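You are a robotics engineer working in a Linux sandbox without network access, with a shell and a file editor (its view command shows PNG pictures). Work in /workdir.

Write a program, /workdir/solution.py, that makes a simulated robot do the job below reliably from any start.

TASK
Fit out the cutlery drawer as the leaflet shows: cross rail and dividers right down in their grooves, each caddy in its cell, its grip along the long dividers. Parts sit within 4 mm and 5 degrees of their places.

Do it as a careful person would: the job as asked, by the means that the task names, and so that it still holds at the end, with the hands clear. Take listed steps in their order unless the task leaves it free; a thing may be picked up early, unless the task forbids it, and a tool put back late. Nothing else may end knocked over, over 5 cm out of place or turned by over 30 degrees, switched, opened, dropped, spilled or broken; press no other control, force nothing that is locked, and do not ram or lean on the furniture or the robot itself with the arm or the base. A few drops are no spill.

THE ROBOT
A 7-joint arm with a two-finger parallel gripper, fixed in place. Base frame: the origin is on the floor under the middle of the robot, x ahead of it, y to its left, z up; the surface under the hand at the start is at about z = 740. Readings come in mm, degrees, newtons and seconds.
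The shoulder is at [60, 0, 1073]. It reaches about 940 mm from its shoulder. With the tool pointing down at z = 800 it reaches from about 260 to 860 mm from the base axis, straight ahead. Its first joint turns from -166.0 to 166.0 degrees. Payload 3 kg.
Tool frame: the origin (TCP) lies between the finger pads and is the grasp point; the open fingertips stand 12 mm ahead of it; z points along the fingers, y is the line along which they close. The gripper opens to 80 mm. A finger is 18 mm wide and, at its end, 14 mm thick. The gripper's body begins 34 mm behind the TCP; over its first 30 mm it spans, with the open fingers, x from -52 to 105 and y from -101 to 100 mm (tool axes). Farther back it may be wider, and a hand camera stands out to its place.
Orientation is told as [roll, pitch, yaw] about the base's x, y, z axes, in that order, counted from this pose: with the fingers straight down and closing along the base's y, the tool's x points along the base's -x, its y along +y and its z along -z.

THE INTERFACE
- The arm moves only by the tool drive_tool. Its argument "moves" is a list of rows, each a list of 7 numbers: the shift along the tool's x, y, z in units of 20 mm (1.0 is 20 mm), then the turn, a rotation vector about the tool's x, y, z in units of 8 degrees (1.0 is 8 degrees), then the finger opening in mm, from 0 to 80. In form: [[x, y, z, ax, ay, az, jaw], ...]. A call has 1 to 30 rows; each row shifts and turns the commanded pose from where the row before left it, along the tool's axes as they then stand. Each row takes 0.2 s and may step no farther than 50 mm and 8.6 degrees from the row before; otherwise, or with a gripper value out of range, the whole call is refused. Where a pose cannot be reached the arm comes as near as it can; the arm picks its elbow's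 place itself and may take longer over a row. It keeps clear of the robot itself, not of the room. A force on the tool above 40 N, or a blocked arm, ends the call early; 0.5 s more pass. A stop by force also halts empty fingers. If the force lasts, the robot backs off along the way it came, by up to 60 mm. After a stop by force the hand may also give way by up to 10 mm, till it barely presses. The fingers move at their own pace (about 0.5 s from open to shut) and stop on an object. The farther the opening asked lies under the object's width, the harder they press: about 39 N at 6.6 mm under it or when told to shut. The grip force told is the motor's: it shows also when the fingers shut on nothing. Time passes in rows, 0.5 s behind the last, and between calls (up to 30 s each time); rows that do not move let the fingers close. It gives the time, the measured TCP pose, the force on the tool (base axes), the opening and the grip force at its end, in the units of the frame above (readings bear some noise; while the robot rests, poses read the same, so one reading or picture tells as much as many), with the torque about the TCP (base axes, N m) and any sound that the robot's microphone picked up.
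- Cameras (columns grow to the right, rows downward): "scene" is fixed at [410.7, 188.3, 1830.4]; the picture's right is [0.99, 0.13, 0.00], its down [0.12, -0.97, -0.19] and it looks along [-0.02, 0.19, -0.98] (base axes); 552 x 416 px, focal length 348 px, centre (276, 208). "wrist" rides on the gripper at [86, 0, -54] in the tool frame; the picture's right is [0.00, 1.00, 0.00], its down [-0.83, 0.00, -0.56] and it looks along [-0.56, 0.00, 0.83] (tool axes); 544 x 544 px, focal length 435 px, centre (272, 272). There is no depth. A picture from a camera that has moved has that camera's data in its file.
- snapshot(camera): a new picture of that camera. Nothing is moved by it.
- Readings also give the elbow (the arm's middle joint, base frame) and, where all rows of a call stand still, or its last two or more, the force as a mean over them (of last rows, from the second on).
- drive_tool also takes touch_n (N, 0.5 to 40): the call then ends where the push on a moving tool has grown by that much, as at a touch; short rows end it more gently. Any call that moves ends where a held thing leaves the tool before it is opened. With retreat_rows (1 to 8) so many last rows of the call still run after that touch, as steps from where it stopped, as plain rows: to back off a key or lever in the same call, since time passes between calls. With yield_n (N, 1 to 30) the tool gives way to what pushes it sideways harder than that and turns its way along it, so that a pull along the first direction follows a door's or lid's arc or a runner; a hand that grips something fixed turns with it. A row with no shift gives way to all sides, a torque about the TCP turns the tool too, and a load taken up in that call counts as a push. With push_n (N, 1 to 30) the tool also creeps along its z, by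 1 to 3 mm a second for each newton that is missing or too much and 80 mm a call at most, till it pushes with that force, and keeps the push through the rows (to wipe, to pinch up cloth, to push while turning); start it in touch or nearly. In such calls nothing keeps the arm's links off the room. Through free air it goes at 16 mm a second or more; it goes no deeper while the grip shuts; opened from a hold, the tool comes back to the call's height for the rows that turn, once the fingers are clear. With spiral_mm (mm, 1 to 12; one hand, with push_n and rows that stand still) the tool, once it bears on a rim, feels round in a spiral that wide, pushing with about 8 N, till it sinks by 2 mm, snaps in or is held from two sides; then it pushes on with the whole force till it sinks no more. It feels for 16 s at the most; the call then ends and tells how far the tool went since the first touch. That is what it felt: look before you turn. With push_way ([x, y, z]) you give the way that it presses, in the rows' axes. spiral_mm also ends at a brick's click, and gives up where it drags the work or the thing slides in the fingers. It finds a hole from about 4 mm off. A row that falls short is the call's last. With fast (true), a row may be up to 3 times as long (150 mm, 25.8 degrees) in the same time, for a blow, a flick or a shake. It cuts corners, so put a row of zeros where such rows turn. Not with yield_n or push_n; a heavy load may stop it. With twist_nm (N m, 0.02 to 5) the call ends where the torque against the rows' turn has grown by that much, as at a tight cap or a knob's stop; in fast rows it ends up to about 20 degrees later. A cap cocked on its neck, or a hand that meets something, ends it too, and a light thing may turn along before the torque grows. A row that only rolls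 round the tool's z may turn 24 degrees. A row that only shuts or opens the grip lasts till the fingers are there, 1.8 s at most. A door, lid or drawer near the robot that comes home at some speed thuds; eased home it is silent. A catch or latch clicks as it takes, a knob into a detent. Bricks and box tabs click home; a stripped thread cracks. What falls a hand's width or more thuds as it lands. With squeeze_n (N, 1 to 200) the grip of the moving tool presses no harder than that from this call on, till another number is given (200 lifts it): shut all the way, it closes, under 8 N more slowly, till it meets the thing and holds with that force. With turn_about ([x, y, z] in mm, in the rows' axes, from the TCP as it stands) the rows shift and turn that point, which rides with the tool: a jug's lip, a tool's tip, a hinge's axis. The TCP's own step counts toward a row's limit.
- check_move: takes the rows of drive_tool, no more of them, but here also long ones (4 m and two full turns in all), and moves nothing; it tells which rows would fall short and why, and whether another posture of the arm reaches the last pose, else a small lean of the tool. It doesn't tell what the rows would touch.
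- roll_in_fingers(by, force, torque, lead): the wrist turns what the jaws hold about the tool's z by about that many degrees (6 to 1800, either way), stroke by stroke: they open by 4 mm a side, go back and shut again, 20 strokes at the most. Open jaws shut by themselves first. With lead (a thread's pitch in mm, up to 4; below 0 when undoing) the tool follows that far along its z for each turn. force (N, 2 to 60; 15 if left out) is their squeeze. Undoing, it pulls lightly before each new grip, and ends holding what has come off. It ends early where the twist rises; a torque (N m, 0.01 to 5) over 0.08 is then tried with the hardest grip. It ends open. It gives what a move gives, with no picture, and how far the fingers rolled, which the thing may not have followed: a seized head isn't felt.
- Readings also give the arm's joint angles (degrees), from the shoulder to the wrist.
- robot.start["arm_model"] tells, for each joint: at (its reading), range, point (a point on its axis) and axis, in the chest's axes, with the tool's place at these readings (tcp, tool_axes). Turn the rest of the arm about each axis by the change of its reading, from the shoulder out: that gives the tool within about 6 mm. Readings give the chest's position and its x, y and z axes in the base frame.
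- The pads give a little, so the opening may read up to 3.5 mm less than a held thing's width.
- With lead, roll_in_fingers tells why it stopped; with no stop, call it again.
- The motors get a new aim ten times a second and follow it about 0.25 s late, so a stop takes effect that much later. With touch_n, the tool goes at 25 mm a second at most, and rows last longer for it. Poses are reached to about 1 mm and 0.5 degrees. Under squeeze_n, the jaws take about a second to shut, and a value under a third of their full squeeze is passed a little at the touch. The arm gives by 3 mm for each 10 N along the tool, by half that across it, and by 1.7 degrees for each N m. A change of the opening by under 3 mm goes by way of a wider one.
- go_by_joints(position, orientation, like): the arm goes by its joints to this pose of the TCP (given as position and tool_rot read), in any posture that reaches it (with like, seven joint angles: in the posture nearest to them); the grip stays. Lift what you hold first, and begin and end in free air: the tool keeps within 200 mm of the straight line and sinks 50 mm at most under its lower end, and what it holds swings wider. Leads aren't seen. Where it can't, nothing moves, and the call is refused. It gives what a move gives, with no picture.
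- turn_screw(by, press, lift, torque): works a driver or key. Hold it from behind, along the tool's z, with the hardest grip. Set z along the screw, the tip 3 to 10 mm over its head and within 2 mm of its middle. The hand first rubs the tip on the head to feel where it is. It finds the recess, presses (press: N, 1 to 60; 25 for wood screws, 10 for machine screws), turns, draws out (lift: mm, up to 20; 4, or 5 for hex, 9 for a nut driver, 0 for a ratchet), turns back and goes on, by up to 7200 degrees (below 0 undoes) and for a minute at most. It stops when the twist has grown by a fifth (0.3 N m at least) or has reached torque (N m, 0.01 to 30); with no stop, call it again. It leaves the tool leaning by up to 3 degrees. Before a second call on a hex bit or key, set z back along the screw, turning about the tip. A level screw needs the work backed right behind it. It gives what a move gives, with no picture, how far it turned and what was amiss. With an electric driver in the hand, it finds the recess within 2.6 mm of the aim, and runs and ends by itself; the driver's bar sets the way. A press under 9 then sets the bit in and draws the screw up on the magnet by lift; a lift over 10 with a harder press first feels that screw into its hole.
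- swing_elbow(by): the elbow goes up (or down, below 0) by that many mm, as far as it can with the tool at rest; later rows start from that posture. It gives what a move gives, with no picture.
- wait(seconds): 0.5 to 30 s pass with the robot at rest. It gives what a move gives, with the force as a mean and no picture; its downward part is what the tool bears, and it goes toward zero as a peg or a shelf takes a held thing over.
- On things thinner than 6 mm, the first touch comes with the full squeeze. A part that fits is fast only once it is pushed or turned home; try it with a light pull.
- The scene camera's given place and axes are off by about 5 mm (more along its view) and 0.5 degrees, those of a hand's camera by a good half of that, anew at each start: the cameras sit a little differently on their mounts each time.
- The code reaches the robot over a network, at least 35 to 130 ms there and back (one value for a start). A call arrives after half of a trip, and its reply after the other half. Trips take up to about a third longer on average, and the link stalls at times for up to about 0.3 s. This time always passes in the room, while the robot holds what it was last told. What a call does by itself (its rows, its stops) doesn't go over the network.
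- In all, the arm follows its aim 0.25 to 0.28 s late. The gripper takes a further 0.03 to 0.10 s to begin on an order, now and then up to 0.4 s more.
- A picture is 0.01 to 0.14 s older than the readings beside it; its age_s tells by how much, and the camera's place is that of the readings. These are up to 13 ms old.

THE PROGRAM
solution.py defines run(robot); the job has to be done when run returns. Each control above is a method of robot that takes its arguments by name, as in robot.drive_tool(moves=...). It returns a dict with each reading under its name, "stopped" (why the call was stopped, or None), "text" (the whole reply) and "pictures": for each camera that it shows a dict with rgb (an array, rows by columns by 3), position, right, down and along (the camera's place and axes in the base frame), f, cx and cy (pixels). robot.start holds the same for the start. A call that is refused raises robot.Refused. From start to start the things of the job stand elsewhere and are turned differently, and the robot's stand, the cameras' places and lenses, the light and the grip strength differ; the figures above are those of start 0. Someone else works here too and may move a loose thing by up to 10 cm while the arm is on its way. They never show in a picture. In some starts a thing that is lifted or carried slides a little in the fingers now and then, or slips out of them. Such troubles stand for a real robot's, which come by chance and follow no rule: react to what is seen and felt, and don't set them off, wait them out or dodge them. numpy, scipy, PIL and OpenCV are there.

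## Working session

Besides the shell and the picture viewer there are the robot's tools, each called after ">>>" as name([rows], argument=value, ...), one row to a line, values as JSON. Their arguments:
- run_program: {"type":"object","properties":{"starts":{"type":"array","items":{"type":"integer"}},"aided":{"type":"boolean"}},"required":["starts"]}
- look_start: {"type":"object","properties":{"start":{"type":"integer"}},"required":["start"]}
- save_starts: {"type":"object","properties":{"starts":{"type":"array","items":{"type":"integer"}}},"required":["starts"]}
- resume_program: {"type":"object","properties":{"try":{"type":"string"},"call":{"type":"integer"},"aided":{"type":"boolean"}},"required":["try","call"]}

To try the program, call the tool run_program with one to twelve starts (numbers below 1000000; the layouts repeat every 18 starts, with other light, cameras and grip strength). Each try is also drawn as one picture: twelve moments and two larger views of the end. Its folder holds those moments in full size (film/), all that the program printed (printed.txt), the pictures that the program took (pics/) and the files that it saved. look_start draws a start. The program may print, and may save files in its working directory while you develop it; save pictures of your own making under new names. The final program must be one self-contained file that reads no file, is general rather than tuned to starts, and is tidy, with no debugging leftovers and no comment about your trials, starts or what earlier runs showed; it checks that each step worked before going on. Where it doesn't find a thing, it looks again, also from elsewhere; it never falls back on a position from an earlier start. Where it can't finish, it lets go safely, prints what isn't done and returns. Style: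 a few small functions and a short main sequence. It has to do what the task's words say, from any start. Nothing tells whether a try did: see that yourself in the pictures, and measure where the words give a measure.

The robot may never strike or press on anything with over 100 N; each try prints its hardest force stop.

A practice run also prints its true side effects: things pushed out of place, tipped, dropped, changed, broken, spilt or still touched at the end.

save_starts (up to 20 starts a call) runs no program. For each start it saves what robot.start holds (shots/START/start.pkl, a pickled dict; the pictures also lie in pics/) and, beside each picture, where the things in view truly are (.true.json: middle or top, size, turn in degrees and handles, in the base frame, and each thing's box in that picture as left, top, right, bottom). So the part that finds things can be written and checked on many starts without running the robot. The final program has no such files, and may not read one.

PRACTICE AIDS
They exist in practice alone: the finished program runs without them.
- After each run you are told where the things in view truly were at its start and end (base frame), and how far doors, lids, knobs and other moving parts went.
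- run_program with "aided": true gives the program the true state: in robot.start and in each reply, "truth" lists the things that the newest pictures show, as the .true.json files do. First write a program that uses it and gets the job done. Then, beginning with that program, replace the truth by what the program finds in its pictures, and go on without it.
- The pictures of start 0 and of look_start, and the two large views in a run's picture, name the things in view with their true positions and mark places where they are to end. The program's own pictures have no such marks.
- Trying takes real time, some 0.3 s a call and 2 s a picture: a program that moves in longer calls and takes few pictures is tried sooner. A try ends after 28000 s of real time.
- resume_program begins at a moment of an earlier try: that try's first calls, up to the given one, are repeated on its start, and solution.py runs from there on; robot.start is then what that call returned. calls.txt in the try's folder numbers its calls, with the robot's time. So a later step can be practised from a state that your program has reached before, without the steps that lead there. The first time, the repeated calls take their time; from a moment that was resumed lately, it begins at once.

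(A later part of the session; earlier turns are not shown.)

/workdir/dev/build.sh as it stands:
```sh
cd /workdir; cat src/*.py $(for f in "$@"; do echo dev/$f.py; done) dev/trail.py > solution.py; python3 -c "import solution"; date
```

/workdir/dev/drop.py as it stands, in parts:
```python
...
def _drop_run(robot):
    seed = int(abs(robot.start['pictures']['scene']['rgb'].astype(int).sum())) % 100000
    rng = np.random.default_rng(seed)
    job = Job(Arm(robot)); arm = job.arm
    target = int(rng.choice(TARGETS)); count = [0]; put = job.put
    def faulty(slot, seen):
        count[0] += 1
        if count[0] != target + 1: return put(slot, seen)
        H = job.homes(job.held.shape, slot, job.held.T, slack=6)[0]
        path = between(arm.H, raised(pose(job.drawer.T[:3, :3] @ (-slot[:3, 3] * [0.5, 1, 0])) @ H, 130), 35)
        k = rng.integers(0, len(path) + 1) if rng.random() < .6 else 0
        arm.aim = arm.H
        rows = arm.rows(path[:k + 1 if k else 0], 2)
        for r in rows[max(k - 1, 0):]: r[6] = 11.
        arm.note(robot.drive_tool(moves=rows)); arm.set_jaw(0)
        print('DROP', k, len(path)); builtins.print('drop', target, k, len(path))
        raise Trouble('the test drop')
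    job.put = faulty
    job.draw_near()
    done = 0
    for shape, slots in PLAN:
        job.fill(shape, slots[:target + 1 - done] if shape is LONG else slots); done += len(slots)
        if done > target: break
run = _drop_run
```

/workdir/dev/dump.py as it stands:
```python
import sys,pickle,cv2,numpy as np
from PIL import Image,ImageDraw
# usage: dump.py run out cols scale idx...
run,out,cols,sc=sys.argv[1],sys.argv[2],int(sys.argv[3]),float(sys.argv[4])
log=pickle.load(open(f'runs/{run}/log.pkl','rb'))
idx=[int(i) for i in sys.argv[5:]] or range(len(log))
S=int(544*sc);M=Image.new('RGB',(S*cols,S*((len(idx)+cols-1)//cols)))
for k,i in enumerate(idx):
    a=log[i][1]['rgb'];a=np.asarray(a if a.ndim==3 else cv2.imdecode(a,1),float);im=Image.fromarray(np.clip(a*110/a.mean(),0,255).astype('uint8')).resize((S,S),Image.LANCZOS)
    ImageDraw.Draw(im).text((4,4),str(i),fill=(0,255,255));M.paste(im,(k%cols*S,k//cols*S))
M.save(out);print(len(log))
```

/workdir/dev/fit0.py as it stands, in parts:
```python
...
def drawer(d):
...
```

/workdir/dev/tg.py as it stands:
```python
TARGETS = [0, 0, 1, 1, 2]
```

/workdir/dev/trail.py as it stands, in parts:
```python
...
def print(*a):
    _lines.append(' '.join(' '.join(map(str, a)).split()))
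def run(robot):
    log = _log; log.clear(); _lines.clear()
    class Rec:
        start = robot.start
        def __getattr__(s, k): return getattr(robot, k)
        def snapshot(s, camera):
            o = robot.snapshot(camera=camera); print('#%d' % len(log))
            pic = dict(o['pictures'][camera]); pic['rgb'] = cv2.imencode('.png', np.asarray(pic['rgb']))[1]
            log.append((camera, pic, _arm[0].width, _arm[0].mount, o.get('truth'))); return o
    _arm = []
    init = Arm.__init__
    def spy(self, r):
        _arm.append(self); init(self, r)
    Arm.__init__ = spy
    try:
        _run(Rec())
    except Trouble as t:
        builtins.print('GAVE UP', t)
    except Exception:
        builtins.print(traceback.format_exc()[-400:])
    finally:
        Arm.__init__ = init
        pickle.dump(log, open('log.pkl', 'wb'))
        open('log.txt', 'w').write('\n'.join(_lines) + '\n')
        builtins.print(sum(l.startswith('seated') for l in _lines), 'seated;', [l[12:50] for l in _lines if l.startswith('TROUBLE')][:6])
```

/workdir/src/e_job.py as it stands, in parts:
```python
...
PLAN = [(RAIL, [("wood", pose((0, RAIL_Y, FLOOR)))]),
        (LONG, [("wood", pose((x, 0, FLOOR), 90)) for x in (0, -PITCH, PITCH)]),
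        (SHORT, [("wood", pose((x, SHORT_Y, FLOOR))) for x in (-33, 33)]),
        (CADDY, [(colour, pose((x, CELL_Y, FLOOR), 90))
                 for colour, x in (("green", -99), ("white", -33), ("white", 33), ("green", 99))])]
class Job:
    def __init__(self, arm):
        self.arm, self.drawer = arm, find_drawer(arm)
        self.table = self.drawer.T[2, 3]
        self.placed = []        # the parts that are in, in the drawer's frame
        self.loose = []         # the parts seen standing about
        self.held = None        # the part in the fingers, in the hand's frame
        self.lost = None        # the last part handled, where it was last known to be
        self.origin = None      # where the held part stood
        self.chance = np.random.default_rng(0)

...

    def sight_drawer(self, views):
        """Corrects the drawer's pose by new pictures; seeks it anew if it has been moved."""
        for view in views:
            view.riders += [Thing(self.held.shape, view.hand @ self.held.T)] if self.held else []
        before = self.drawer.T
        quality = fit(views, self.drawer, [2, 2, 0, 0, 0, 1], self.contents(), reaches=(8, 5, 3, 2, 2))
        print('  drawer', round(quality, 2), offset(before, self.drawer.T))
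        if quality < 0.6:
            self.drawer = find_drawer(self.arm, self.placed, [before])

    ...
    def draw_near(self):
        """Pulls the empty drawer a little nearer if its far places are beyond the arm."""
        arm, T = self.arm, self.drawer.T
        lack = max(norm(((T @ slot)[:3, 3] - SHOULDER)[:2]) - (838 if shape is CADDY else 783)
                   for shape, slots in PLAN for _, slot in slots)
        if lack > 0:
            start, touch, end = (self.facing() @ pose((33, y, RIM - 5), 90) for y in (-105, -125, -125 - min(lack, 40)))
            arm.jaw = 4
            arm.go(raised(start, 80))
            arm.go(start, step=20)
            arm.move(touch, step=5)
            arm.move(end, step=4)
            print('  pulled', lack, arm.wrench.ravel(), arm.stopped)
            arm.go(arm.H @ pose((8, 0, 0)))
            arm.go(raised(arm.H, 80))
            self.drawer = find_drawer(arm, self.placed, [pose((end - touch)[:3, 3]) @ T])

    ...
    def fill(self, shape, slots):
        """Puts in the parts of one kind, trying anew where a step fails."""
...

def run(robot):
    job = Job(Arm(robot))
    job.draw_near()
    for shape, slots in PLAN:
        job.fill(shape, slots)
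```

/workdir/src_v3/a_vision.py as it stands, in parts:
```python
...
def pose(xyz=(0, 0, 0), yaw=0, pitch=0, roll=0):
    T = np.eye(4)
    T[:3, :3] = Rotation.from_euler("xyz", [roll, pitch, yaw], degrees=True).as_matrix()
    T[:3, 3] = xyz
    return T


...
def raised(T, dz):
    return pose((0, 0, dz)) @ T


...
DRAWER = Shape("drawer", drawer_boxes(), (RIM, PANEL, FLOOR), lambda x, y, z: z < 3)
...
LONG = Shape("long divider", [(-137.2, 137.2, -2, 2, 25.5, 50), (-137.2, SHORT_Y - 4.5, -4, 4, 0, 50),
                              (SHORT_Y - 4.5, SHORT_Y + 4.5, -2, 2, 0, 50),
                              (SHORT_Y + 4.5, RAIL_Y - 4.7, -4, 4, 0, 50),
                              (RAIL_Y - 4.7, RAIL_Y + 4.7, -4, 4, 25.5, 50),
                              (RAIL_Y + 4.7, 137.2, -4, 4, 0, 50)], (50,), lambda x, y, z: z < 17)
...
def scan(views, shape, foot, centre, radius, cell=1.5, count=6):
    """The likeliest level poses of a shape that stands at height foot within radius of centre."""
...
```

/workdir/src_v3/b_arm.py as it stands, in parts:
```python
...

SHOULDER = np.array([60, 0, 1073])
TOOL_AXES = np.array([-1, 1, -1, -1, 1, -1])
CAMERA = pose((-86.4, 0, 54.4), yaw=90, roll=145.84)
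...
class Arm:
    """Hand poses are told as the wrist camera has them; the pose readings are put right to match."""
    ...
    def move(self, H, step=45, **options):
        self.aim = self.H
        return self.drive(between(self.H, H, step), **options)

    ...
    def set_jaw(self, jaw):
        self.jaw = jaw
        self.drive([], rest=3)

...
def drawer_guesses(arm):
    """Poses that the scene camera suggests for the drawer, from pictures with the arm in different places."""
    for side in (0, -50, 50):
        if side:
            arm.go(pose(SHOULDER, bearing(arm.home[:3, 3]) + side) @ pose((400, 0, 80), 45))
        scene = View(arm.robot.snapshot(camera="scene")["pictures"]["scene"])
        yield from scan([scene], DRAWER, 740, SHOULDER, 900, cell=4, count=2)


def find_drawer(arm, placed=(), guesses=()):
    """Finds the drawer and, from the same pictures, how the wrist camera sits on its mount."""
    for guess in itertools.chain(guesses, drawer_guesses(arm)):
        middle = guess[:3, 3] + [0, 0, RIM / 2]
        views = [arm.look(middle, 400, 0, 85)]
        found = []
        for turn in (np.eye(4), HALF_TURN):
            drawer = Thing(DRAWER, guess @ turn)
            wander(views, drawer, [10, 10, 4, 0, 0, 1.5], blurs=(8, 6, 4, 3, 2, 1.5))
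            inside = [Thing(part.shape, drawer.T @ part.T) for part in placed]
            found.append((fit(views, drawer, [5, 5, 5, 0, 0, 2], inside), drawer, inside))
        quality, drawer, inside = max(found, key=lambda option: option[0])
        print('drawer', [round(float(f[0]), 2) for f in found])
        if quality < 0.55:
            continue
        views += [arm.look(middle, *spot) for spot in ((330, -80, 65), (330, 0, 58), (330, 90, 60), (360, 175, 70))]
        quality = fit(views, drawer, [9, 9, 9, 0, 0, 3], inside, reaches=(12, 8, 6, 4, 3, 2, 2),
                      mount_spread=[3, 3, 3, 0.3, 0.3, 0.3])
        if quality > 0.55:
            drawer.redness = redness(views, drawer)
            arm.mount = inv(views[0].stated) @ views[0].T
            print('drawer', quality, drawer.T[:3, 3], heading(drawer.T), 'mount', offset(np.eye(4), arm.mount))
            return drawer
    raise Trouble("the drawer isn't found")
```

```bash
cd /workdir; cat > dev/show.sh <<'EOF'
# usage: show.sh RUN...   prints the log without the seating detail, from the first trouble on
for r in "$@"; do echo "== $r"; grep -vE '^(want|#|\[.*in after|held|width)' runs/$r/log.txt | sed -n '/TROUBLE/,$p' | sed -E 's/(\.[0-9]{2})[0-9]+/\1/g; s/array//g' | cut -c1-${W:-150} | head -${N:-24}; done
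EOF
N=16 sh dev/show.sh 027_start3 027_start12; echo 'TARGETS = [4, 4, 5, 5, 5, 6, 7, 8, 9]' > dev/tg.py
```

```text
== 027_start3
TROUBLE the test drop
drawer 0.82 [ 0. 0.2 0. 0. 0. -0. ]
seek cross rail True [('cr', 'wo', 82, 52, ([347.7, 505.4, 790.9]), 101), ('lo', 'wo', 90, 37, ([160. , 601.1, 775.1]), 0)]
rating 0.50
close 3 0.88 [347.8 505.6 790.8] 102.87 moved [ 0.3 0.6 0.2 1.8 -0.1 -0.2]
PART cross rail wood
turn 50 19.47 57.00 [ -0. -2. 25. -87.8 23.5 -23.5] [-128.3 -114. 139.5 -67.8 -71.5 -71.5]
grip 49.9 [ 0. 0. -0. 0.1 0. -0. ]
set down [-0.2 -1.1 1.1 0.1 0.2 -0.3] [ 0.1 0.2 1.4 -0.1 -0. -0. ]
wall [ 7.1 -0.5 -4.1 0.2 0.2 -0.2] [ 0.3 -0.1 0.4 -0.1 0. -0. ]
rating 0.44
close 3 0.88 [252.4 469.9 880.2] 89.93 moved [ 0.5 -0.8 1.2 -3.3 -0.1 -0.4]
PART cross rail wood
turn 8 59.99 30.00 [ 0. 0. 38. 0. 30. 0.] [ 0. -154. 84.5 0. 0. -0. ]
grip 8.1 [ 0.4 -0.5 0.2 -0.1 -0. -0. ]
set down [-1. 0.2 2.5 -0.2 0.2 -0.2] [-0.3 0.5 -0.2 0. 0. -0. ]
== 027_start12
TROUBLE the test drop
drawer 0.93 [-0.2 0.2 0. 0. 0. -0. ]
seek long divider True [('lo', 'wo', 91, 52, ([239.7, 553.2, 773.6]), 0), ('lo', 'wo', 95, 55, ([137.4, 633.1, 773.1]), 0), ('lo', 'wo', 84, 27, ([101
close 1 0.93 [239.8 553.1 773.6] 1.20e-06 moved [ 0.1 -0.2 -0. -0.2 0. -0.1]
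PART long divider wood
grip 7.7 [ 0. 0.1 0.2 0. -0. -0. ]
drawer 0.87 [ 0.4 -0.2 0. 0. 0. 0.1]
seated [-0.2 1.1 -0.8 -0.2 0.7 -0.4] [-1.1 0.1 3.6 -1.1 -0.8 4.9]
drawer 0.87 [-0.3 0.3 0. 0. 0. -0.2]
inspect long divider 0.83 [-0.1 0.1 -0.5 -0.1 0.2 0.2]
```

```bash
cd /workdir; python3 - <<'EOF'
def sub(f,a,b):
    s=open(f).read(); assert s.count(a)==1,(f,a,s.count(a)); open(f,'w').write(s.replace(a,b))
j='src/e_job.py'
sub(j,'''        self.arm, self.drawer = arm, find_drawer(arm)
        self.table = self.drawer.T[2, 3]
''','''        self.arm, self.drawer, self.table = arm, None, TABLE
''')
sub(j,'''    def sight_drawer(self, views):''','''    def locate_drawer(self, *guesses):
        self.drawer = find_drawer(self.arm, self.placed, guesses)
        self.table = self.drawer.T[2, 3]

    def sight_drawer(self, views):''')
sub(j,'''self.drawer = find_drawer(self.arm, self.placed, [before])''','''self.locate_drawer(before)''')
sub(j,'''self.drawer = find_drawer(arm, self.placed, [pose((end - touch)[:3, 3]) @ T])''','''self.locate_drawer(pose((end - touch)[:3, 3]) @ T)''')
s=open(j).read()
s=s[:s.index('\n\ndef run(robot)')]+'''
    def give_up(self, reason):
        """Lowers what is still held until it is borne, lets go, lifts the hand clear and tells what is left."""
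        arm = self.arm
        if self.held and arm.width > 2:
            arm.move(raised(arm.H, self.table + 15 - arm.H[2, 3]), step=5, touch_n=5)
            arm.set_jaw(min(80, arm.width + 10))
        arm.move(raised(arm.H, 120), step=20)
        left = [shape.name for shape, slots in PLAN for _ in slots][len(self.placed):]
        print(f"Not done, because {reason}. Still to be put in: {', '.join(left)}.")


def run(robot):
    job = Job(Arm(robot))
    try:
        job.locate_drawer()
        job.draw_near()
        for shape, slots in PLAN:
            job.fill(shape, slots)
    except (Trouble, robot.Refused) as trouble:
        job.give_up(trouble)
'''
open(j,'w').write(s)
b='src/b_arm.py'
sub(b,"scan([scene], DRAWER, 740,","scan([scene], DRAWER, TABLE,")
sub(b,"SHOULDER = np.array([60, 0, 1073])\n","SHOULDER, TABLE = np.array([60, 0, 1073]), 740\n")
sub(b,"def find_drawer(arm, placed=(), guesses=()):","def find_drawer(arm, placed, guesses):")
sub('dev/drop.py',"    job.draw_near()\n","    job.locate_drawer(); job.draw_near()\n")
sub('dev/drop.py',"slots[:target + 1 - done] if shape is LONG else slots","slots[:target + 1 - done] if shape is LONG and target < 4 else slots")
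sub('dev/drop.py',"if done > target: break","if done > target and target < 4: break")
sub('dev/drop.py',"if rng.random() < .6 else 0","if rng.random() < .85 else 0")
sub('dev/trail.py',"[l[12:50] for l in _lines if l.startswith('TROUBLE')][:6])","[l[12:50] for l in _lines if l.startswith('TROUBLE')][:6], *[l[:70] for l in _lines if l.startswith('Not done')])")
EOF
sh dev/build.sh drop tg
```

```text
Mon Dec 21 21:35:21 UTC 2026
```

>>> run_program(starts=[1,6,9,10,13,14,16,17], aided=true)

```text
start 1: the program ran to its end; ended at 442 s after 303 calls; force stops 0; side effects: none; picture: runs/028_start1/film.png
truly, at the start (base frame, mm): cutlery drawer box middle [398.0, 582.0, 782.0], turned -44.0 degrees; notched cross rail middle [189.0, 701.0, 774.0], turned 47.0 degrees; long divider middle [80.0, 804.0, 774.0], turned 47.0 degrees; long divider middle [116.0, 770.0, 774.0], turned 47.0 degrees; long divider middle [152.0, 736.0, 774.0], turned 47.0 degrees; short divider middle [509.0, 262.0, 774.0], turned 37.0 degrees; short divider middle [557.0, 198.0, 774.0], turned 37.0 degrees; green caddy middle [587.0, 333.0, 775.0], turned -53.0 degrees; white caddy middle [711.0, 187.0, 772.0], turned 20.0 degrees; white caddy middle [662.0, 390.0, 775.0], turned -53.0 degrees; green caddy middle [786.0, 305.0, 775.0], turned -177.0 degrees; cutlery drawer parts board middle [134.0, 753.0, 752.0], turned -43.0 degrees
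truly, at the end (base frame, mm): cutlery drawer box middle [398.0, 582.0, 782.0], turned -44.0 degrees; notched cross rail middle [462.0, 650.0, 773.0], turned 136.0 degrees; long divider middle [80.0, 804.0, 774.0], turned 47.0 degrees; long divider middle [101.0, 783.0, 769.0], turned 46.0 degrees; long divider middle [415.0, 601.0, 773.0], turned 46.0 degrees; short divider middle [509.0, 262.0, 774.0], turned 37.0 degrees; short divider middle [557.0, 198.0, 774.0], turned 37.0 degrees; green caddy middle [587.0, 333.0, 775.0], turned -53.0 degrees; white caddy middle [711.0, 187.0, 772.0], turned 20.0 degrees; white caddy middle [662.0, 390.0, 775.0], turned -53.0 degrees; green caddy middle [786.0, 305.0, 775.0], turned -177.0 degrees
GAVE UP the arm can't reach its aim
2 seated; ['arm was stopped: stopped in row 7: the', 'arm was stopped: stopped in row 7: the', 'long divider is out of reach', "arm can't reach its aim", "arm can't reach its aim", "arm can't reach its aim"]

start 6: the program ran to its end; ended at 1015 s after 596 calls; force stops 0; side effects: none; picture: runs/028_start6/film.png
truly, at the start (base frame, mm): cutlery drawer box middle [260.0, 443.0, 782.0], turned -44.0 degrees; notched cross rail middle [136.0, 651.0, 774.0], turned 49.0 degrees; long divider middle [23.0, 750.0, 774.0], turned 49.0 degrees; long divider middle [61.0, 717.0, 774.0], turned 49.0 degrees; long divider middle [98.0, 684.0, 774.0], turned 49.0 degrees; short divider middle [405.0, 125.0, 774.0], turned 52.0 degrees; short divider middle [468.0, 76.0, 774.0], turned 52.0 degrees; green caddy middle [478.0, 188.0, 775.0], turned 91.0 degrees; white caddy middle [600.0, 236.0, 775.0], turned -65.0 degrees; white caddy middle [497.0, 348.0, 775.0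], turned -161.0 degrees; green caddy middle [645.0, 337.0, 766.0], turned -100.0 degrees; cutlery drawer parts board middle [501.0, 183.0, 752.0], turned -38.0 degrees
truly, at the end (base frame, mm): cutlery drawer box middle [260.0, 444.0, 782.0], turned -44.0 degrees; notched cross rail middle [325.0, 511.0, 773.0], turned 136.0 degrees; long divider middle [325.0, 416.0, 773.0], turned 46.0 degrees; long divider middle [230.0, 508.0, 773.0], turned 46.0 degrees; long divider middle [277.0, 462.0, 773.0], turned 46.0 degrees; short divider middle [226.0, 456.0, 773.0], turned 136.0 degrees; short divider middle [273.0, 410.0, 773.0], turned -44.0 degrees; green caddy middle [279.0, 605.0, 774.0], turned 136.0 degrees; white caddy middle [373.0, 514.0, 774.0], turned -45.0 degrees; white caddy middle [326.0, 560.0, 774.0], turned 136.0 degrees; green caddy middle [420.0, 467.0, 774.0], turned -45.0 degrees; cutlery drawer parts board middle [79.0, 701.0, 752.0], turned -41.0 degrees; cutlery drawer leaflet middle [464.0, 749.0, 873.0], turned -51.0 degrees; cutlery drawer parts board middle [501.0, 184.0, 752.0], turned -38.0 degrees
truly, parts that move: brown spares box tuck flap turns from 90 (shut) to 0 (open) degrees: -0 at the start, -0 to -0 on the way, -0 at the end; brown spares box left lid wing turns from 90 (shut) to 0 (open) degrees: 0 at the start, 0 to 0 on the way, 0 at the end
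drop 5 6 12
10 seated; ['test drop']

start 9: the program ran to its end; ended at 892 s after 543 calls; force stops 0; side effects: none; picture: runs/028_start9/film.png
truly, at the start (base frame, mm): cutlery drawer box middle [271.0, 514.0, 782.0], turned -40.0 degrees; notched cross rail middle [106.0, 682.0, 774.0], turned 46.0 degrees; long divider middle [-2.0, 786.0, 774.0], turned 46.0 degrees; long divider middle [34.0, 751.0, 774.0], turned 46.0 degrees; long divider middle [70.0, 716.0, 774.0], turned 46.0 degrees; short divider middle [420.0, 216.0, 774.0], turned 51.0 degrees; short divider middle [483.0, 166.0, 774.0], turned 51.0 degrees; green caddy middle [447.0, 319.0, 775.0], turned -119.0 degrees; white caddy middle [595.0, 171.0, 775.0], turned -75.0 degrees; white caddy middle [539.0, 378.0, 775.0], turned -39.0 degrees; green caddy middle [687.0, 300.0, 775.0], turned 162.0 degrees; cutlery drawer parts board middle [52.0, 734.0, 752.0], turned -44.0 degrees
truly, at the end (base frame, mm): cutlery drawer box middle [272.0, 515.0, 782.0], turned -40.0 degrees; notched cross rail middle [331.0, 587.0, 773.0], turned 140.0 degrees; long divider middle [339.0, 492.0, 773.0], turned 50.0 degrees; long divider middle [236.0, 576.0, 773.0], turned 50.0 degrees; long divider middle [287.0, 535.0, 773.0], turned 50.0 degrees; short divider middle [237.0, 525.0, 773.0], turned 141.0 degrees; short divider middle [287.0, 483.0, 773.0], turned 140.0 degrees; green caddy middle [277.0, 677.0, 774.0], turned -39.0 degrees; white caddy middle [379.0, 594.0, 774.0], turned -40.0 degrees; white caddy middle [328.0, 636.0, 774.0], turned -40.0 degrees; green caddy middle [429.0, 550.0, 774.0], turned 140.0 degrees; cutlery drawer parts board middle [53.0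, 734.0, 752.0], turned -44.0 degrees; cutlery drawer leaflet middle [487.0, 805.0, 873.0], turned -37.0 degrees; cutlery drawer parts board middle [518.0, 273.0, 752.0], turned -39.0 degrees
truly, parts that move: brown spares box left lid wing turns from 90 (shut) to 0 (open) degrees: 0 at the start, 0 to 0 on the way, 0 at the end; brown spares box tuck flap turns from 90 (shut) to 0 (open) degrees: -0 at the start, -0 to -0 on the way, -0 at the end; brown spares box lid turns from 90 (shut) to 0 (open) degrees: -0 at the start, -0 to -0 on the way, -0 at the end
drop 7 4 9
10 seated; ['test drop']

start 10: the program ran to its end; ended at 894 s after 551 calls; force stops 0; side effects: none; picture: runs/028_start10/film.png
truly, at the start (base frame, mm): cutlery drawer box middle [347.0, 510.0, 782.0], turned 139.0 degrees; notched cross rail middle [185.0, 700.0, 774.0], turned 48.0 degrees; long divider middle [73.0, 800.0, 774.0], turned 48.0 degrees; long divider middle [110.0, 767.0, 774.0], turned 48.0 degrees; long divider middle [147.0, 733.0, 774.0], turned 48.0 degrees; short divider middle [453.0, 247.0, 774.0], turned 45.0 degrees; short divider middle [509.0, 191.0, 774.0], turned 45.0 degrees; green caddy middle [520.0, 329.0, 775.0], turned -45.0 degrees; white caddy middle [585.0, 151.0, 775.0], turned -83.0 degrees; white caddy middle [587.0, 396.0, 775.0], turned -45.0 degrees; green caddy middle [677.0, 297.0, 775.0], turned -90.0 degrees; cutlery drawer parts board middle [555.0, 293.0, 752.0], turned -45.0 degrees
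truly, at the end (base frame, mm): cutlery drawer box middle [347.0, 510.0, 782.0], turned 139.0 degrees; notched cross rail middle [285.0, 440.0, 773.0], turned 139.0 degrees; long divider middle [280.0, 534.0, 773.0], turned -131.0 degrees; long divider middle [380.0, 447.0, 773.0], turned -131.0 degrees; long divider middle [330.0, 491.0, 773.0], turned -131.0 degrees; short divider middle [381.0, 499.0, 773.0], turned 139.0 degrees; short divider middle [331.0, 543.0, 773.0], turned 139.0 degrees; green caddy middle [336.0, 348.0, 774.0], turned 139.0 degrees; white caddy middle [236.0, 434.0, 774.0], turned 139.0 degrees; white caddy middle [288.0, 391.0, 774.0], turned 139.0 degrees; green caddy middle [188.0, 479.0, 774.0], turned 139.0 degrees; cutlery drawer parts board middle [556.0, 293.0, 752.0], turned -45.0 degrees; cutlery drawer parts board middle [130.0, 749.0, 752.0], turned -42.0 degrees; cutlery drawer leaflet middle [560.0, 747.0, 873.0], turned -42.0 degrees
drop 5 0 12
10 seated; ['test drop']

start 13: the program ran to its end; ended at 3551 s after 1628 calls; force stops 0; side effects: none; picture: runs/028_start13/film.png
truly, at the start (base frame, mm): cutlery drawer box middle [283.0, 453.0, 782.0], turned -45.0 degrees; notched cross rail middle [133.0, 607.0, 774.0], turned 45.0 degrees; long divider middle [27.0, 713.0, 774.0], turned 45.0 degrees; long divider middle [62.0, 678.0, 774.0], turned 45.0 degrees; long divider middle [97.0, 643.0, 774.0], turned 45.0 degrees; short divider middle [375.0, 168.0, 774.0], turned 39.0 degrees; short divider middle [425.0, 106.0, 774.0], turned 39.0 degrees; green caddy middle [447.0, 254.0, 775.0], turned -66.0 degrees; white caddy middle [512.0, 186.0, 775.0], turned 141.0 degrees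; white caddy middle [509.0, 358.0, 775.0], turned -15.0 degrees; green caddy middle [676.0, 420.0, 766.0], turned 151.0 degrees; cutlery drawer parts board middle [482.0, 203.0, 752.0], turned -51.0 degrees
truly, at the end (base frame, mm): cutlery drawer box middle [282.0, 453.0, 782.0], turned -45.0 degrees; notched cross rail middle [348.0, 519.0, 773.0], turned 135.0 degrees; long divider middle [347.0, 424.0, 773.0], turned 45.0 degrees; long divider middle [253.0, 518.0, 773.0], turned 45.0 degrees; long divider middle [300.0, 470.0, 773.0], turned 45.0 degrees; white caddy middle [397.0, 521.0, 774.0], turned 135.0 degrees; white caddy middle [349.0, 568.0, 774.0], turned -45.0 degrees; green caddy middle [380.0, 467.0, 825.0], turned 155.0 degrees; cutlery drawer parts board middle [80.0, 660.0, 752.0], turned -45.0 degrees
truly, parts that move: brown spares box tuck flap turns from 90 (shut) to 0 (open) degrees: -0 at the start, -0 to -0 on the way, -0 at the end; brown spares box left lid wing turns from 90 (shut) to 0 (open) degrees: 0 at the start, 0 to 0 on the way, 0 at the end; brown spares box left inner wall turns from 90 (shut) to 0 (open) degrees: 0 at the start, 0 to 0 on the way, 0 at the end; brown spares box left back ear turns from 90 (shut) to 0 (open) degrees: 0 at the start, 0 to 0 on the way, 0 at the end; brown spares box lid turns from 90 (shut) to 0 (open) degrees: -0 at the start, -0 to -0 on the way, -0 at the end; brown spares box left wall top turns from 90 (shut) to 0 (open) degrees: 0 at the start, 0 to 0 on the way, 0 at the end; brown spares box left outer wall turns from 90 (shut) to 0 (open) degrees: 0 at the start, 0 to 0 on the way, 0 at the end
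drop 9 8 10
GAVE UP the caddy is out of reach
9 seated; ['test drop', 'addy is found', 'addy is found', 'addy is found', 'addy is found', 'addy is found']

start 14: the program ran to its end; ended at 923 s after 570 calls; force stops 0; side effects: none; picture: runs/028_start14/film.png
truly, at the start (base frame, mm): cutlery drawer box middle [463.0, 495.0, 782.0], turned -46.0 degrees; notched cross rail middle [309.0, 678.0, 774.0], turned 50.0 degrees; long divider middle [195.0, 776.0, 774.0], turned 50.0 degrees; long divider middle [233.0, 743.0, 774.0], turned 50.0 degrees; long divider middle [271.0, 711.0, 774.0], turned 50.0 degrees; short divider middle [541.0, 206.0, 774.0], turned 42.0 degrees; short divider middle [594.0, 146.0, 774.0], turned 42.0 degrees; green caddy middle [578.0, 293.0, 775.0], turned -93.0 degrees; white caddy middle [724.0, 129.0, 773.0], turned 180.0 degrees; white caddy middle [653.0, 378.0, 775.0], turned -107.0 degrees; green caddy middle [840.0, 401.0, 766.0], turned 48.0 degrees; cutlery drawer parts board middle [646.0, 245.0, 752.0], turned -48.0 degrees
truly, at the end (base frame, mm): cutlery drawer box middle [463.0, 495.0, 782.0], turned -46.0 degrees; notched cross rail middle [530.0, 560.0, 773.0], turned 134.0 degrees; long divider middle [527.0, 466.0, 773.0], turned 44.0 degrees; long divider middle [435.0, 561.0, 773.0], turned 44.0 degrees; long divider middle [481.0, 514.0, 773.0], turned 44.0 degrees; short divider middle [430.0, 509.0, 773.0], turned 134.0 degrees; short divider middle [476.0, 462.0, 773.0], turned 134.0 degrees; green caddy middle [624.0, 514.0, 774.0], turned -46.0 degrees; white caddy middle [578.0, 562.0, 774.0], turned 134.0 degrees; white caddy middle [532.0, 609.0, 774.0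], turned -46.0 degrees; green caddy middle [486.0, 656.0, 774.0], turned -46.0 degrees; cutlery drawer parts board middle [252.0, 727.0, 752.0], turned -40.0 degrees; cutlery drawer leaflet middle [736.0, 687.0, 873.0], turned -33.0 degrees; cutlery drawer parts board middle [646.0, 245.0, 752.0], turned -48.0 degrees
truly, parts that move: brown spares box left lid wing turns from 90 (shut) to 0 (open) degrees: 0 at the start, 0 to 0 on the way, 0 at the end; brown spares box tuck flap turns from 90 (shut) to 0 (open) degrees: -0 at the start, -0 to -0 on the way, -0 at the end; brown spares box lid turns from 90 (shut) to 0 (open) degrees: -0 at the start, -0 to -0 on the way, -0 at the end
drop 7 0 9
10 seated; ['test drop']

start 16: the program ran to its end; ended at 1296 s after 688 calls; force stops 0; side effects: none; picture: runs/028_start16/film.png
truly, at the start (base frame, mm): cutlery drawer box middle [418.0, 519.0, 782.0], turned -40.0 degrees; notched cross rail middle [271.0, 709.0, 774.0], turned 43.0 degrees; long divider middle [170.0, 820.0, 774.0], turned 43.0 degrees; long divider middle [203.0, 783.0, 774.0], turned 43.0 degrees; long divider middle [237.0, 746.0, 774.0], turned 43.0 degrees; short divider middle [532.0, 234.0, 774.0], turned 46.0 degrees; short divider middle [589.0, 178.0, 774.0], turned 46.0 degrees; green caddy middle [598.0, 316.0, 775.0], turned -44.0 degrees; white caddy middle [666.0, 178.0, 775.0], turned -75.0 degrees; white caddy middle [659.0, 404.0, 775.0], turned 14.0 degrees; green caddy middle [711.0, 271.0, 775.0], turned -60.0 degrees; cutlery drawer parts board middle [220.0, 765.0, 752.0], turned -47.0 degrees
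truly, at the end (base frame, mm): cutlery drawer box middle [418.0, 519.0, 782.0], turned -40.0 degrees; notched cross rail middle [479.0, 590.0, 773.0], turned 140.0 degrees; long divider middle [485.0, 496.0, 773.0], turned 50.0 degrees; long divider middle [384.0, 582.0, 773.0], turned 50.0 degrees; long divider middle [435.0, 539.0, 773.0], turned 50.0 degrees; short divider middle [509.0, 180.0, 751.0], turned 51.0 degrees; short divider middle [383.0, 529.0, 773.0], turned 140.0 degrees; green caddy middle [598.0, 316.0, 775.0], turned -44.0 degrees; white caddy middle [665.0, 177.0, 775.0], turned -75.0 degrees; white caddy middle [659.0, 404.0, 775.0], turned 14.0 degrees; green caddy middle [711.0, 271.0, 775.0], turned -60.0 degrees; cutlery drawer parts board middle [634.0, 281.0, 752.0], turned -44.0 degrees
drop 5 0 12
GAVE UP the fingers missed the short divider
5 seated; ['cross rail slid in the fingers', 'test drop', 'short divider is out of reach', 'fingers missed the short divider', 'short divider is out of reach', 'fingers missed the short divider']

start 17: the program ran to its end; ended at 1016 s after 601 calls; force stops 0; side effects: none; picture: runs/028_start17/film.png
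truly, at the start (base frame, mm): cutlery drawer box middle [400.0, 567.0, 782.0], turned -47.0 degrees; notched cross rail middle [244.0, 725.0, 774.0], turned 44.0 degrees; long divider middle [139.0, 832.0, 774.0], turned 44.0 degrees; long divider middle [174.0, 796.0, 774.0], turned 44.0 degrees; long divider middle [209.0, 761.0, 774.0], turned 44.0 degrees; short divider middle [503.0, 248.0, 774.0], turned 42.0 degrees; short divider middle [556.0, 189.0, 774.0], turned 42.0 degrees; green caddy middle [588.0, 299.0, 775.0], turned -70.0 degrees; white caddy middle [689.0, 213.0, 775.0], turned 17.0 degrees; white caddy middle [636.0, 438.0, 775.0], turned -86.0 degrees; green caddy middle [741.0, 310.0, 775.0], turned -175.0 degrees; cutlery drawer parts board middle [608.0, 289.0, 752.0], turned -48.0 degrees
truly, at the end (base frame, mm): cutlery drawer box middle [401.0, 567.0, 782.0], turned -47.0 degrees; notched cross rail middle [470.0, 630.0, 773.0], turned 133.0 degrees; long divider middle [465.0, 536.0, 773.0], turned 43.0 degrees; long divider middle [375.0, 633.0, 773.0], turned 43.0 degrees; long divider middle [420.0, 584.0, 773.0], turned 43.0 degrees; short divider middle [368.0, 581.0, 773.0], turned 133.0 degrees; short divider middle [413.0, 533.0, 773.0], turned 133.0 degrees; green caddy middle [427.0, 726.0, 774.0], turned -47.0 degrees; white caddy middle [518.0, 631.0, 774.0], turned -47.0 degrees; white caddy middle [473.0, 679.0, 774.0], turned -47.0 degrees; green caddy middle [563.0, 580.0, 774.0], turned 133.0 degrees; cutlery drawer parts board middle [193.0, 777.0, 752.0], turned -46.0 degrees; cutlery drawer leaflet middle [605.0, 826.0, 873.0], turned -44.0 degrees; cutlery drawer parts board middle [608.0, 288.0, 752.0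], turned -48.0 degrees
truly, parts that move: brown spares box left lid wing turns from 90 (shut) to 0 (open) degrees: 0 at the start, 0 to 0 on the way, 0 at the end; brown spares box tuck flap turns from 90 (shut) to 0 (open) degrees: -0 at the start, -0 to -0 on the way, -0 at the end; brown spares box lid turns from 90 (shut) to 0 (open) degrees: -0 at the start, -0 to -0 on the way, -0 at the end
drop 5 12 12
10 seated; ['cross rail slid in the fingers', 'cross rail slid in the fingers', "cross rail can't be set down", 'test drop']
```

```bash
cd /workdir; grep -vE '^(want|\[.*in after)' runs/028_start1/log.txt | tr '\n' '|' | sed -E 's/\|#/ #/g; s/(\.[0-9]{2})[0-9]+/\1/g; s/array//g' | tr '|' '\n' | sed -n '19,48p' | cut -c1-260; grep -n -i "stop" runs/028_start1/calls.txt | head -5 | cut -c1-300
```

```text
drawer 0.93 [ 0.1 0.1 0. 0. 0. -0. ] #19 #20 #21
seek long divider True [('lo', 'wo', 90, 53, ([151.7, 734. , 774.7]), 0), ('lo', 'wo', 87, 53, ([116. , 770.2, 774.8]), 0), ('lo', 'wo', 91, 56, ([ 79.8, 804.6, 773.8]), 0)] #22
close 1 0.81 [151.4 733.9 774.6] 8.53e-07 moved [-0.3 0.2 -0.1 0.1 0.1 0.1]
PART long divider wood
grip 7.7 [-0.4 0.2 0.1 0.1 -0.1 0. ] #23
held [ -0.2 -0.3 -27.6 0. 0. 0. ] #24 #25
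width 7.5 marks [0.1 0. 0.1 0.1]
drawer 0.88 [ 0.2 -0.4 0. 0. 0. 0. ]
seated [ 1.1 0. -1.1 1.1 -0. -0.1] [-0.5 -0.4 2.3 -0.5 -0.2 2.5] #26 #27
drawer 0.88 [-0.2 0.4 0. 0. 0. 0. ]
inspect long divider 0.89 [ 0.6 0.6 -1.1 0.1 0.1 -0. ] #28
close 1 0.74 [115.6 769.6 774.6] 8.53e-07 moved [-0.7 -0.1 -0.3 -0. 0. -0. ]
PART long divider wood
grip 7.7 [ 0.1 0.2 0.2 0. -0. 0. ] #29
held [ -0.6 -0.2 -27.7 0. 0.2 0. ]
TROUBLE the arm was stopped: stopped in row 7: the held thing left the tool; the commanded pose is now the measured one #30 #31
drawer 0.89 [ 0. 0. 0. 0. 0. -0.1] #32 #33 #34
seek long divider True [('lo', 'wo', 74, 41, ([101.1, 782.9, 769.6]), 90), ('lo', 'wo', 91, 54, ([ 79.7, 804.6, 773.9]), 0)] #35 #36 #37
rating 0.40
close 3 0.75 [100.9 782.7 770.1] 90.12 moved [-0.3 0.1 -0. -0.8 0. 0. ]
PART long divider wood
TROUBLE the long divider is out of reach
TROUBLE the arm can't reach its aim
TROUBLE the arm can't reach its aim
TROUBLE the arm can't reach its aim
TROUBLE the arm can't reach its aim
TROUBLE the arm can't reach its aim
TROUBLE the arm can't reach its aim
TROUBLE the arm can't reach its aim
TROUBLE the arm can't reach its aim
```

```bash
cd /workdir; cat > dev/show.sh <<'EOF'
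# usage: show.sh RUN...   prints the log without the seating detail, from the first trouble on
for r in "$@"; do echo "== $r"; grep -vE '^(want|\[.*in after)' runs/$r/log.txt | tr '\n' '|' | sed -E 's/\|#/ #/g; s/(\.[0-9]{2})[0-9]+/\1/g; s/array//g' | tr '|' '\n' | sed -n "/${P:-TROUBLE}/,\$p" | cut -c1-${W:-190} | head -${N:-24}; done
EOF
P='TROUBLE the test' N=20 sh dev/show.sh 028_start13 028_start16; P='PART' N=30 sh dev/show.sh 028_start17;  grep -A6 'rating' runs/028_start13/log.txt | grep -v '^#' | head -8 | cut -c1-150
```

```text
== 028_start13
TROUBLE the test drop #71 #72
drawer 0.89 [ 0.1 0.1 0. 0. 0. -0. ] #73 #74 #75
seek caddy True [] #76 #77 #78
seek caddy False [] #79 #80 #81
seek caddy False [] #82 #83
drawer 0.9 [ 0.1 -0. 0. 0. 0. 0. ] #84 #85 #86
seek caddy True [] #87 #88
drawer 0.89 [-0.1 0.1 0. 0. 0. -0. ] #89 #90 #91
seek caddy True [] #92 #93
drawer 0.9 [ 0.1 -0. 0. 0. 0. 0. ] #94 #95 #96
seek caddy True [] #97 #98
drawer 0.9 [-0.1 -0. 0. 0. 0. -0. ] #99 #100 #101
seek caddy True [] #102 #103
drawer 0.88 [ 0.2 0. 0. 0. 0. -0. ] #104 #105 #106
seek caddy True [('ca', 'wh', 55, 33, ([599.7, 588.4, 773.7]), 146)] #107 #108
drawer 0.9 [0. 0. 0. 0. 0. 0.] #109 #110 #111
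seek caddy True [] #112 #113
drawer 0.87 [-0.2 0.1 0. 0. 0. -0. ] #114 #115 #116
seek caddy True []
TROUBLE no caddy is found #117 #118
== 028_start16
TROUBLE the test drop #46 #47
drawer 0.85 [ 0.1 -0. 0. 0. 0. -0. ] #48 #49 #50
seek short divider True [('sh', 'wo', 83, 61, ([510.6, 186. , 752.8]), 88), ('sh', 'wo', 84, 52, ([588.7, 178.9, 774. ]), 0), ('sh', 'wo', 50, 44, ([562.8, 232.5, 751.5]), 14)] #51 #52 #53
rating 0.60
close 3 0.79 [510.7 186. 753.2] 90.76 moved [-0. 1.4 0.1 2.4 0.4 0.9]
PART short divider wood
TROUBLE the short divider is out of reach #54 #55 #56
seek short divider False [('sh', 'wo', 79, 42, ([588.6, 179.5, 774.7]), 0)] #57
close 1 0.82 [588.7 178.4 774.7] 8.53e-07 moved [-0.7 -0.9 0. 0.1 0.1 -0.5]
PART short divider wood
grip 7.6 [-0.1 -0.1 0.2 -0. 0. -0. ] #58
held [ 0.9 0.1 -33. -0. 0.1 -0. ] #59 #60
width 7.6 marks [0.1 0.3 0.2 3.4 1.9 0. ]
drawer 0.83 [ 0.1 -0.2 0. 0. 0. 0. ]
seated [-0.2 0. -0.6 -0.2 -0.2 -0.4] [-0.6 0.7 3.4 -0.6 0.5 3.7] #61 #62
drawer 0.83 [-0.2 0.3 0. 0. 0. -0. ]
inspect short divider 0.92 [-0.4 -0.4 -0.5 -0. -0.1 0.3] #63 #64 #65
seek short divider False [] #66 #67 #68
seek short divider False [] #69 #70
drawer 0.84 [ 0.1 -0.1 0. 0. 0. 0. ] #71 #72 #73
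== 028_start17
PART cross rail wood
grip 7.8 [ 0.2 -0.1 -0.1 0. 0. -0.1] #10
held [ 15.2 -0.3 -28.4 -0. 0. 0. ] #11 #12
width 7.8 marks [2. 0.2 0.3 4.8 4.9 4.9]
TROUBLE the cross rail slid in the fingers #13
in hand 0.86 [-0.6 -0.3 -1.1 -0. 0.7 -0. ]
set down [ 0.1 -0.5 -0.8 0.1 0.1 -0. ] [-1. 0.2 1. 0. -0. -0. ] #14
close 1 0.93 [244. 725.5 774.3] 1.20e-06 moved [ 0.5 -0.1 0.1 0.3 -0. 0. ]
PART cross rail wood
grip 7.6 [ 0.1 -0.4 1.4 -0.1 0.2 0.1] #15
held [ 16.9 -0.5 -28.3 -0. 0.3 0. ] #16 #17
width 7.6 marks [14.4 0.2 0.1 4.4 4.5 4.4]
TROUBLE the cross rail slid in the fingers #18
in hand 0.78 [-0.2 -0.1 -1.2 -0. 0.2 0. ]
set down [ 1.8 2.1 14.8 -0.1 -0.1 -0.1] [-0.4 0.6 0.6 0. 0. 0. ]
TROUBLE the cross rail can't be set down #19
in hand 1.03 [ 0.1 0.1 0.7 0. -0.2 -0. ] #20 #21
drawer 0.95 [ 0.1 -0.1 0. 0. 0. -0. ]
set down [ 1.1 -1.3 0.2 0. -0. 0. ] [-0.3 0. 0. 0. 0. 0. ] #22
close 1 0.73 [306.2 480.6 849.8] 1.20e-06 moved [ 1.8 -1. 0. -0. 0. 0. ]
PART cross rail wood
grip 8.1 [ 0. 0.2 1.5 -0. -0. 0.1] #23
held [ 14.9 -0.6 -29.9 -0. -0.3 0. ] #24 #25
width 8.1 marks [1.2 0.3 0.2 0.1 0.1 0. ]
drawer 0.92 [0.1 0.2 0. 0. 0. 0. ]
seated [ 0.9 -0.3 -1.7 0.9 0.1 -1.2] [0. 0.6 3. 0. 0. 2.3] #26 #27
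drawer 0.93 [ 0.1 -0.1 0. 0. 0. -0. ]
inspect cross rail 0.95 [-0.3 -0.2 -0.7 -0. -0.1 0. ] #28 #29 #30
seek long divider False [('lo', 'wo', 90, 57, ([209.2, 760.9, 774. ]), 0), ('lo', 'wo', 95, 55, ([174.2, 796.7, 774.1]), 0), ('lo', 'wo', 90, 55, ([139.1, 832.3, 773.7]), 0)] #31
close 1 0.76 [209.1 760.6 774.3] 1.20e-06 moved [-0.3 0. 0.3 0.2 0.2 -0.1]
rating 0.25807226
close 3 0.31 [946.8 -55.4 763.1] 98.73467811701644 moved [-0.9 -1.2 0.7 -0.4 -3. -4.4]
TROUBLE no caddy is found
drawer 0.89 [-0. 0.1 0. 0. 0. -0. ]
--
rating 0.44358823
close 3 0.61 [-110.4 1162.3 761.5] 22.946503921568926 moved [ 0.6 -2.7 0.5 -0.3 -0.6 -1.8]
PART caddy green
```

```bash
cd /workdir; python3 dev/dump.py 028_start13 /tmp/a.png 4 0.6 71 73 74 75; python3 dev/dump.py 028_start16 /tmp/b.png 4 0.6 51 52 53 74; python3 -c "
from PIL import Image
a,b=Image.open('/tmp/a.png'),Image.open('/tmp/b.png');M=Image.new('RGB',(a.width,a.height*2));M.paste(a,(0,0));M.paste(b,(0,a.height));M.save('/tmp/a.png')"; P='seek short divider False \[\]' N=60 sh dev/show.sh 028_start16 | grep -vE '^drawer|\[\]' | head -24
```

```text
624
190
== 028_start16
seek short divider True [('sh', 'wo', 85, 54, ([510.5, 186.2, 752.8]), 91), ('sh', 'wo', 53, 48, ([572.7, 225.5, 774.3]), 174)] #74 #75 #76
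rating 0.59
close 3 0.75 [510.6 186.3 753.8] 91.88 moved [ 0.4 2.3 -0. 3.1 -0. -0.5]
PART short divider wood
turn 60.5 14.94 80.00 [ -0. -11.8 43.7 61.9 -61.9 73.7] [-100. -154. 84.5 0. 0. 30. ]
grip 0.0 [-0.1 -0. -0. 0. 0. 0. ]
TROUBLE the fingers missed the short divider #77 #78
seek short divider True [('sh', 'wo', 80, 56, ([510.1, 183.6, 752. ]), 91), ('sh', 'wo', 58, 42, ([478.6, 258.3, 751.1]), 85), ('sh', 'wo', 53, 52, ([568.3, 224. , 758.6]), 77), ('sh', 'wo',
rating 0.48
close 3 0.84 [509.6 183.8 753.4] 91.90 moved [-0.1 2.9 -0.4 3.6 0.4 0.1]
PART short divider wood
TROUBLE the short divider is out of reach #85 #86 #87
seek short divider True [('sh', 'wo', 89, 55, ([509.6, 183.8, 751.9]), 90), ('sh', 'wo', 52, 43, ([569.5, 226.1, 764.5]), 172)] #96 #97 #98
rating 0.54
close 3 0.78 [509.6 183.5 754.1] 93.95 moved [-0.2 -4.2 0.3 -4.6 -0.2 0.2]
PART short divider wood
turn 60.5 13.91 80.00 [ 0. 11.8 26.7 -61.9 -61.9 -73.7] [-100. -154. 84.5 -0. -0. -150. ]
grip 0.0 [-0.1 0. 0.1 -0. -0. -0. ]
TROUBLE the fingers missed the short divider #99 #100
seek short divider True [('sh', 'wo', 79, 59, ([508.9, 180.6, 752.1]), 91)] #104 #105 #106
rating 0.59
close 3 0.74 [508.4 180.9 754.1] 93.40 moved [ 0.5 4.1 -0.5 4.9 -0.2 -1.1]
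PART short divider wood
```

View /tmp/a.png

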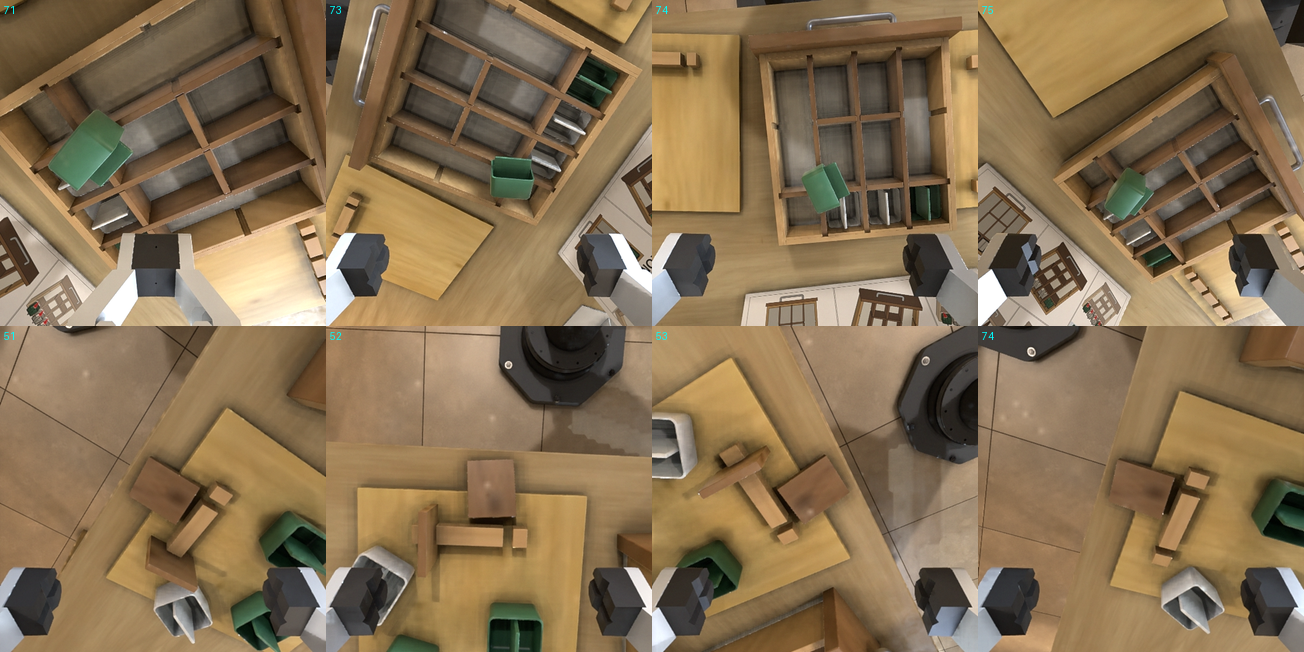

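```bash
cd /workdir; cat dev/t_lying.py | head -40; sed -n 1,40p dev/cases.py
```

```text
exec(open('dev/surveys.py').read())
import multiprocessing as mp
C=cases()
sel=[int(a) for a in sys.argv[1:]] or range(len(C))
def one(k):
    c=C[k]; t0=time.time(); views=views_of(c); drawer=c['drawer']; DEBUG.clear()
    L=c['before']; drawer.redness=redness([mkview(p[1],p[2],L[6][3]) for p in L[1:6]],drawer)
    tr={}
    for p in c['pics']:
        for t in p[4] or []: tr[(t['name'],tuple(t['centre']))]=t
    c['truth']=list(tr.values())
    S=Search(views,c['shape'],np.r_[c['spot'][:2],drawer.T[2,3]+35],[drawer])
    F=S.standing(True); t1=time.time(); G=S.lying(pose(c['spot']))
    f=lambda p:'%s%d/%d%s'%('T' if label(c,p) and (p.colour=='wood' or p.colour in label(c,p)['name']) else 'F',100*p.quality,100*p.rating,'^%d'%tilt(p.T) if tilt(p.T)>3 else '')
    miss=[t for t in c['truth'] if c['shape'].name in t['name'] and not any(label(c,p) is t for p in F+G)]
    pickle.dump((c['run'],c['shape'].name,drawer.T,[(p.shape.name,p.T,p.colour,bool(label(c,p))) for p in F+G]),open(f'dev/case{k}.pkl','wb'))
    im=np.hstack([draw(v,[*F,*G],1) for v in views]); Image.fromarray(im).save(f'pics/lying{k}.png')
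    return '%d %s %s: %s + %s | %s miss %s %.0f %.0fs'%(k,c['run'][9:],c['shape'].name[:2],' '.join(map(f,F)),' '.join(map(f,G)),f(max(DEBUG[-1],key=lambda p:p.merit)),[(int(norm(np.array(t['centre'][:2])-c['spot'][:2])),int(t['centre'][2]),t['tilt']) for t in miss],t1-t0,time.time()-t1)
with mp.Pool(2) as P:
    for r in P.imap(one,sel): print(r,flush=True)
exec(open('dev/common.py').read())
SH={s.name:s for s in (RAIL,LONG,SHORT,CADDY)}
def cases(pat='runs/017_start*'):
    out=[]
    for d in sorted(glob.glob(pat),key=lambda d:(d[:8],int(d.split('start')[1]))):
        L=load(d[5:])
        for name,spot,DT,loose,i in pickle.load(open(d+'/cases.pkl','rb')):
            out.append(dict(run=d[5:],shape=SH[name],spot=spot,drawer=Thing(DRAWER,DT),loose=[Thing(SH[n],T) for n,T in loose],pics=L[i:i+3],before=L[:i]))
    return out
def views_of(c): return [mkview(p[1],p[2],p[3]) for p in c['pics']]
def sheet(ims,cols,out):
    h,w=ims[0].shape[:2]; M=np.zeros((h*((len(ims)+cols-1)//cols),w*cols,3),np.uint8)
    for k,im in enumerate(ims): M[k//cols*h:k//cols*h+h,k%cols*w:k%cols*w+w]=im
    Image.fromarray(M).save(out)
```

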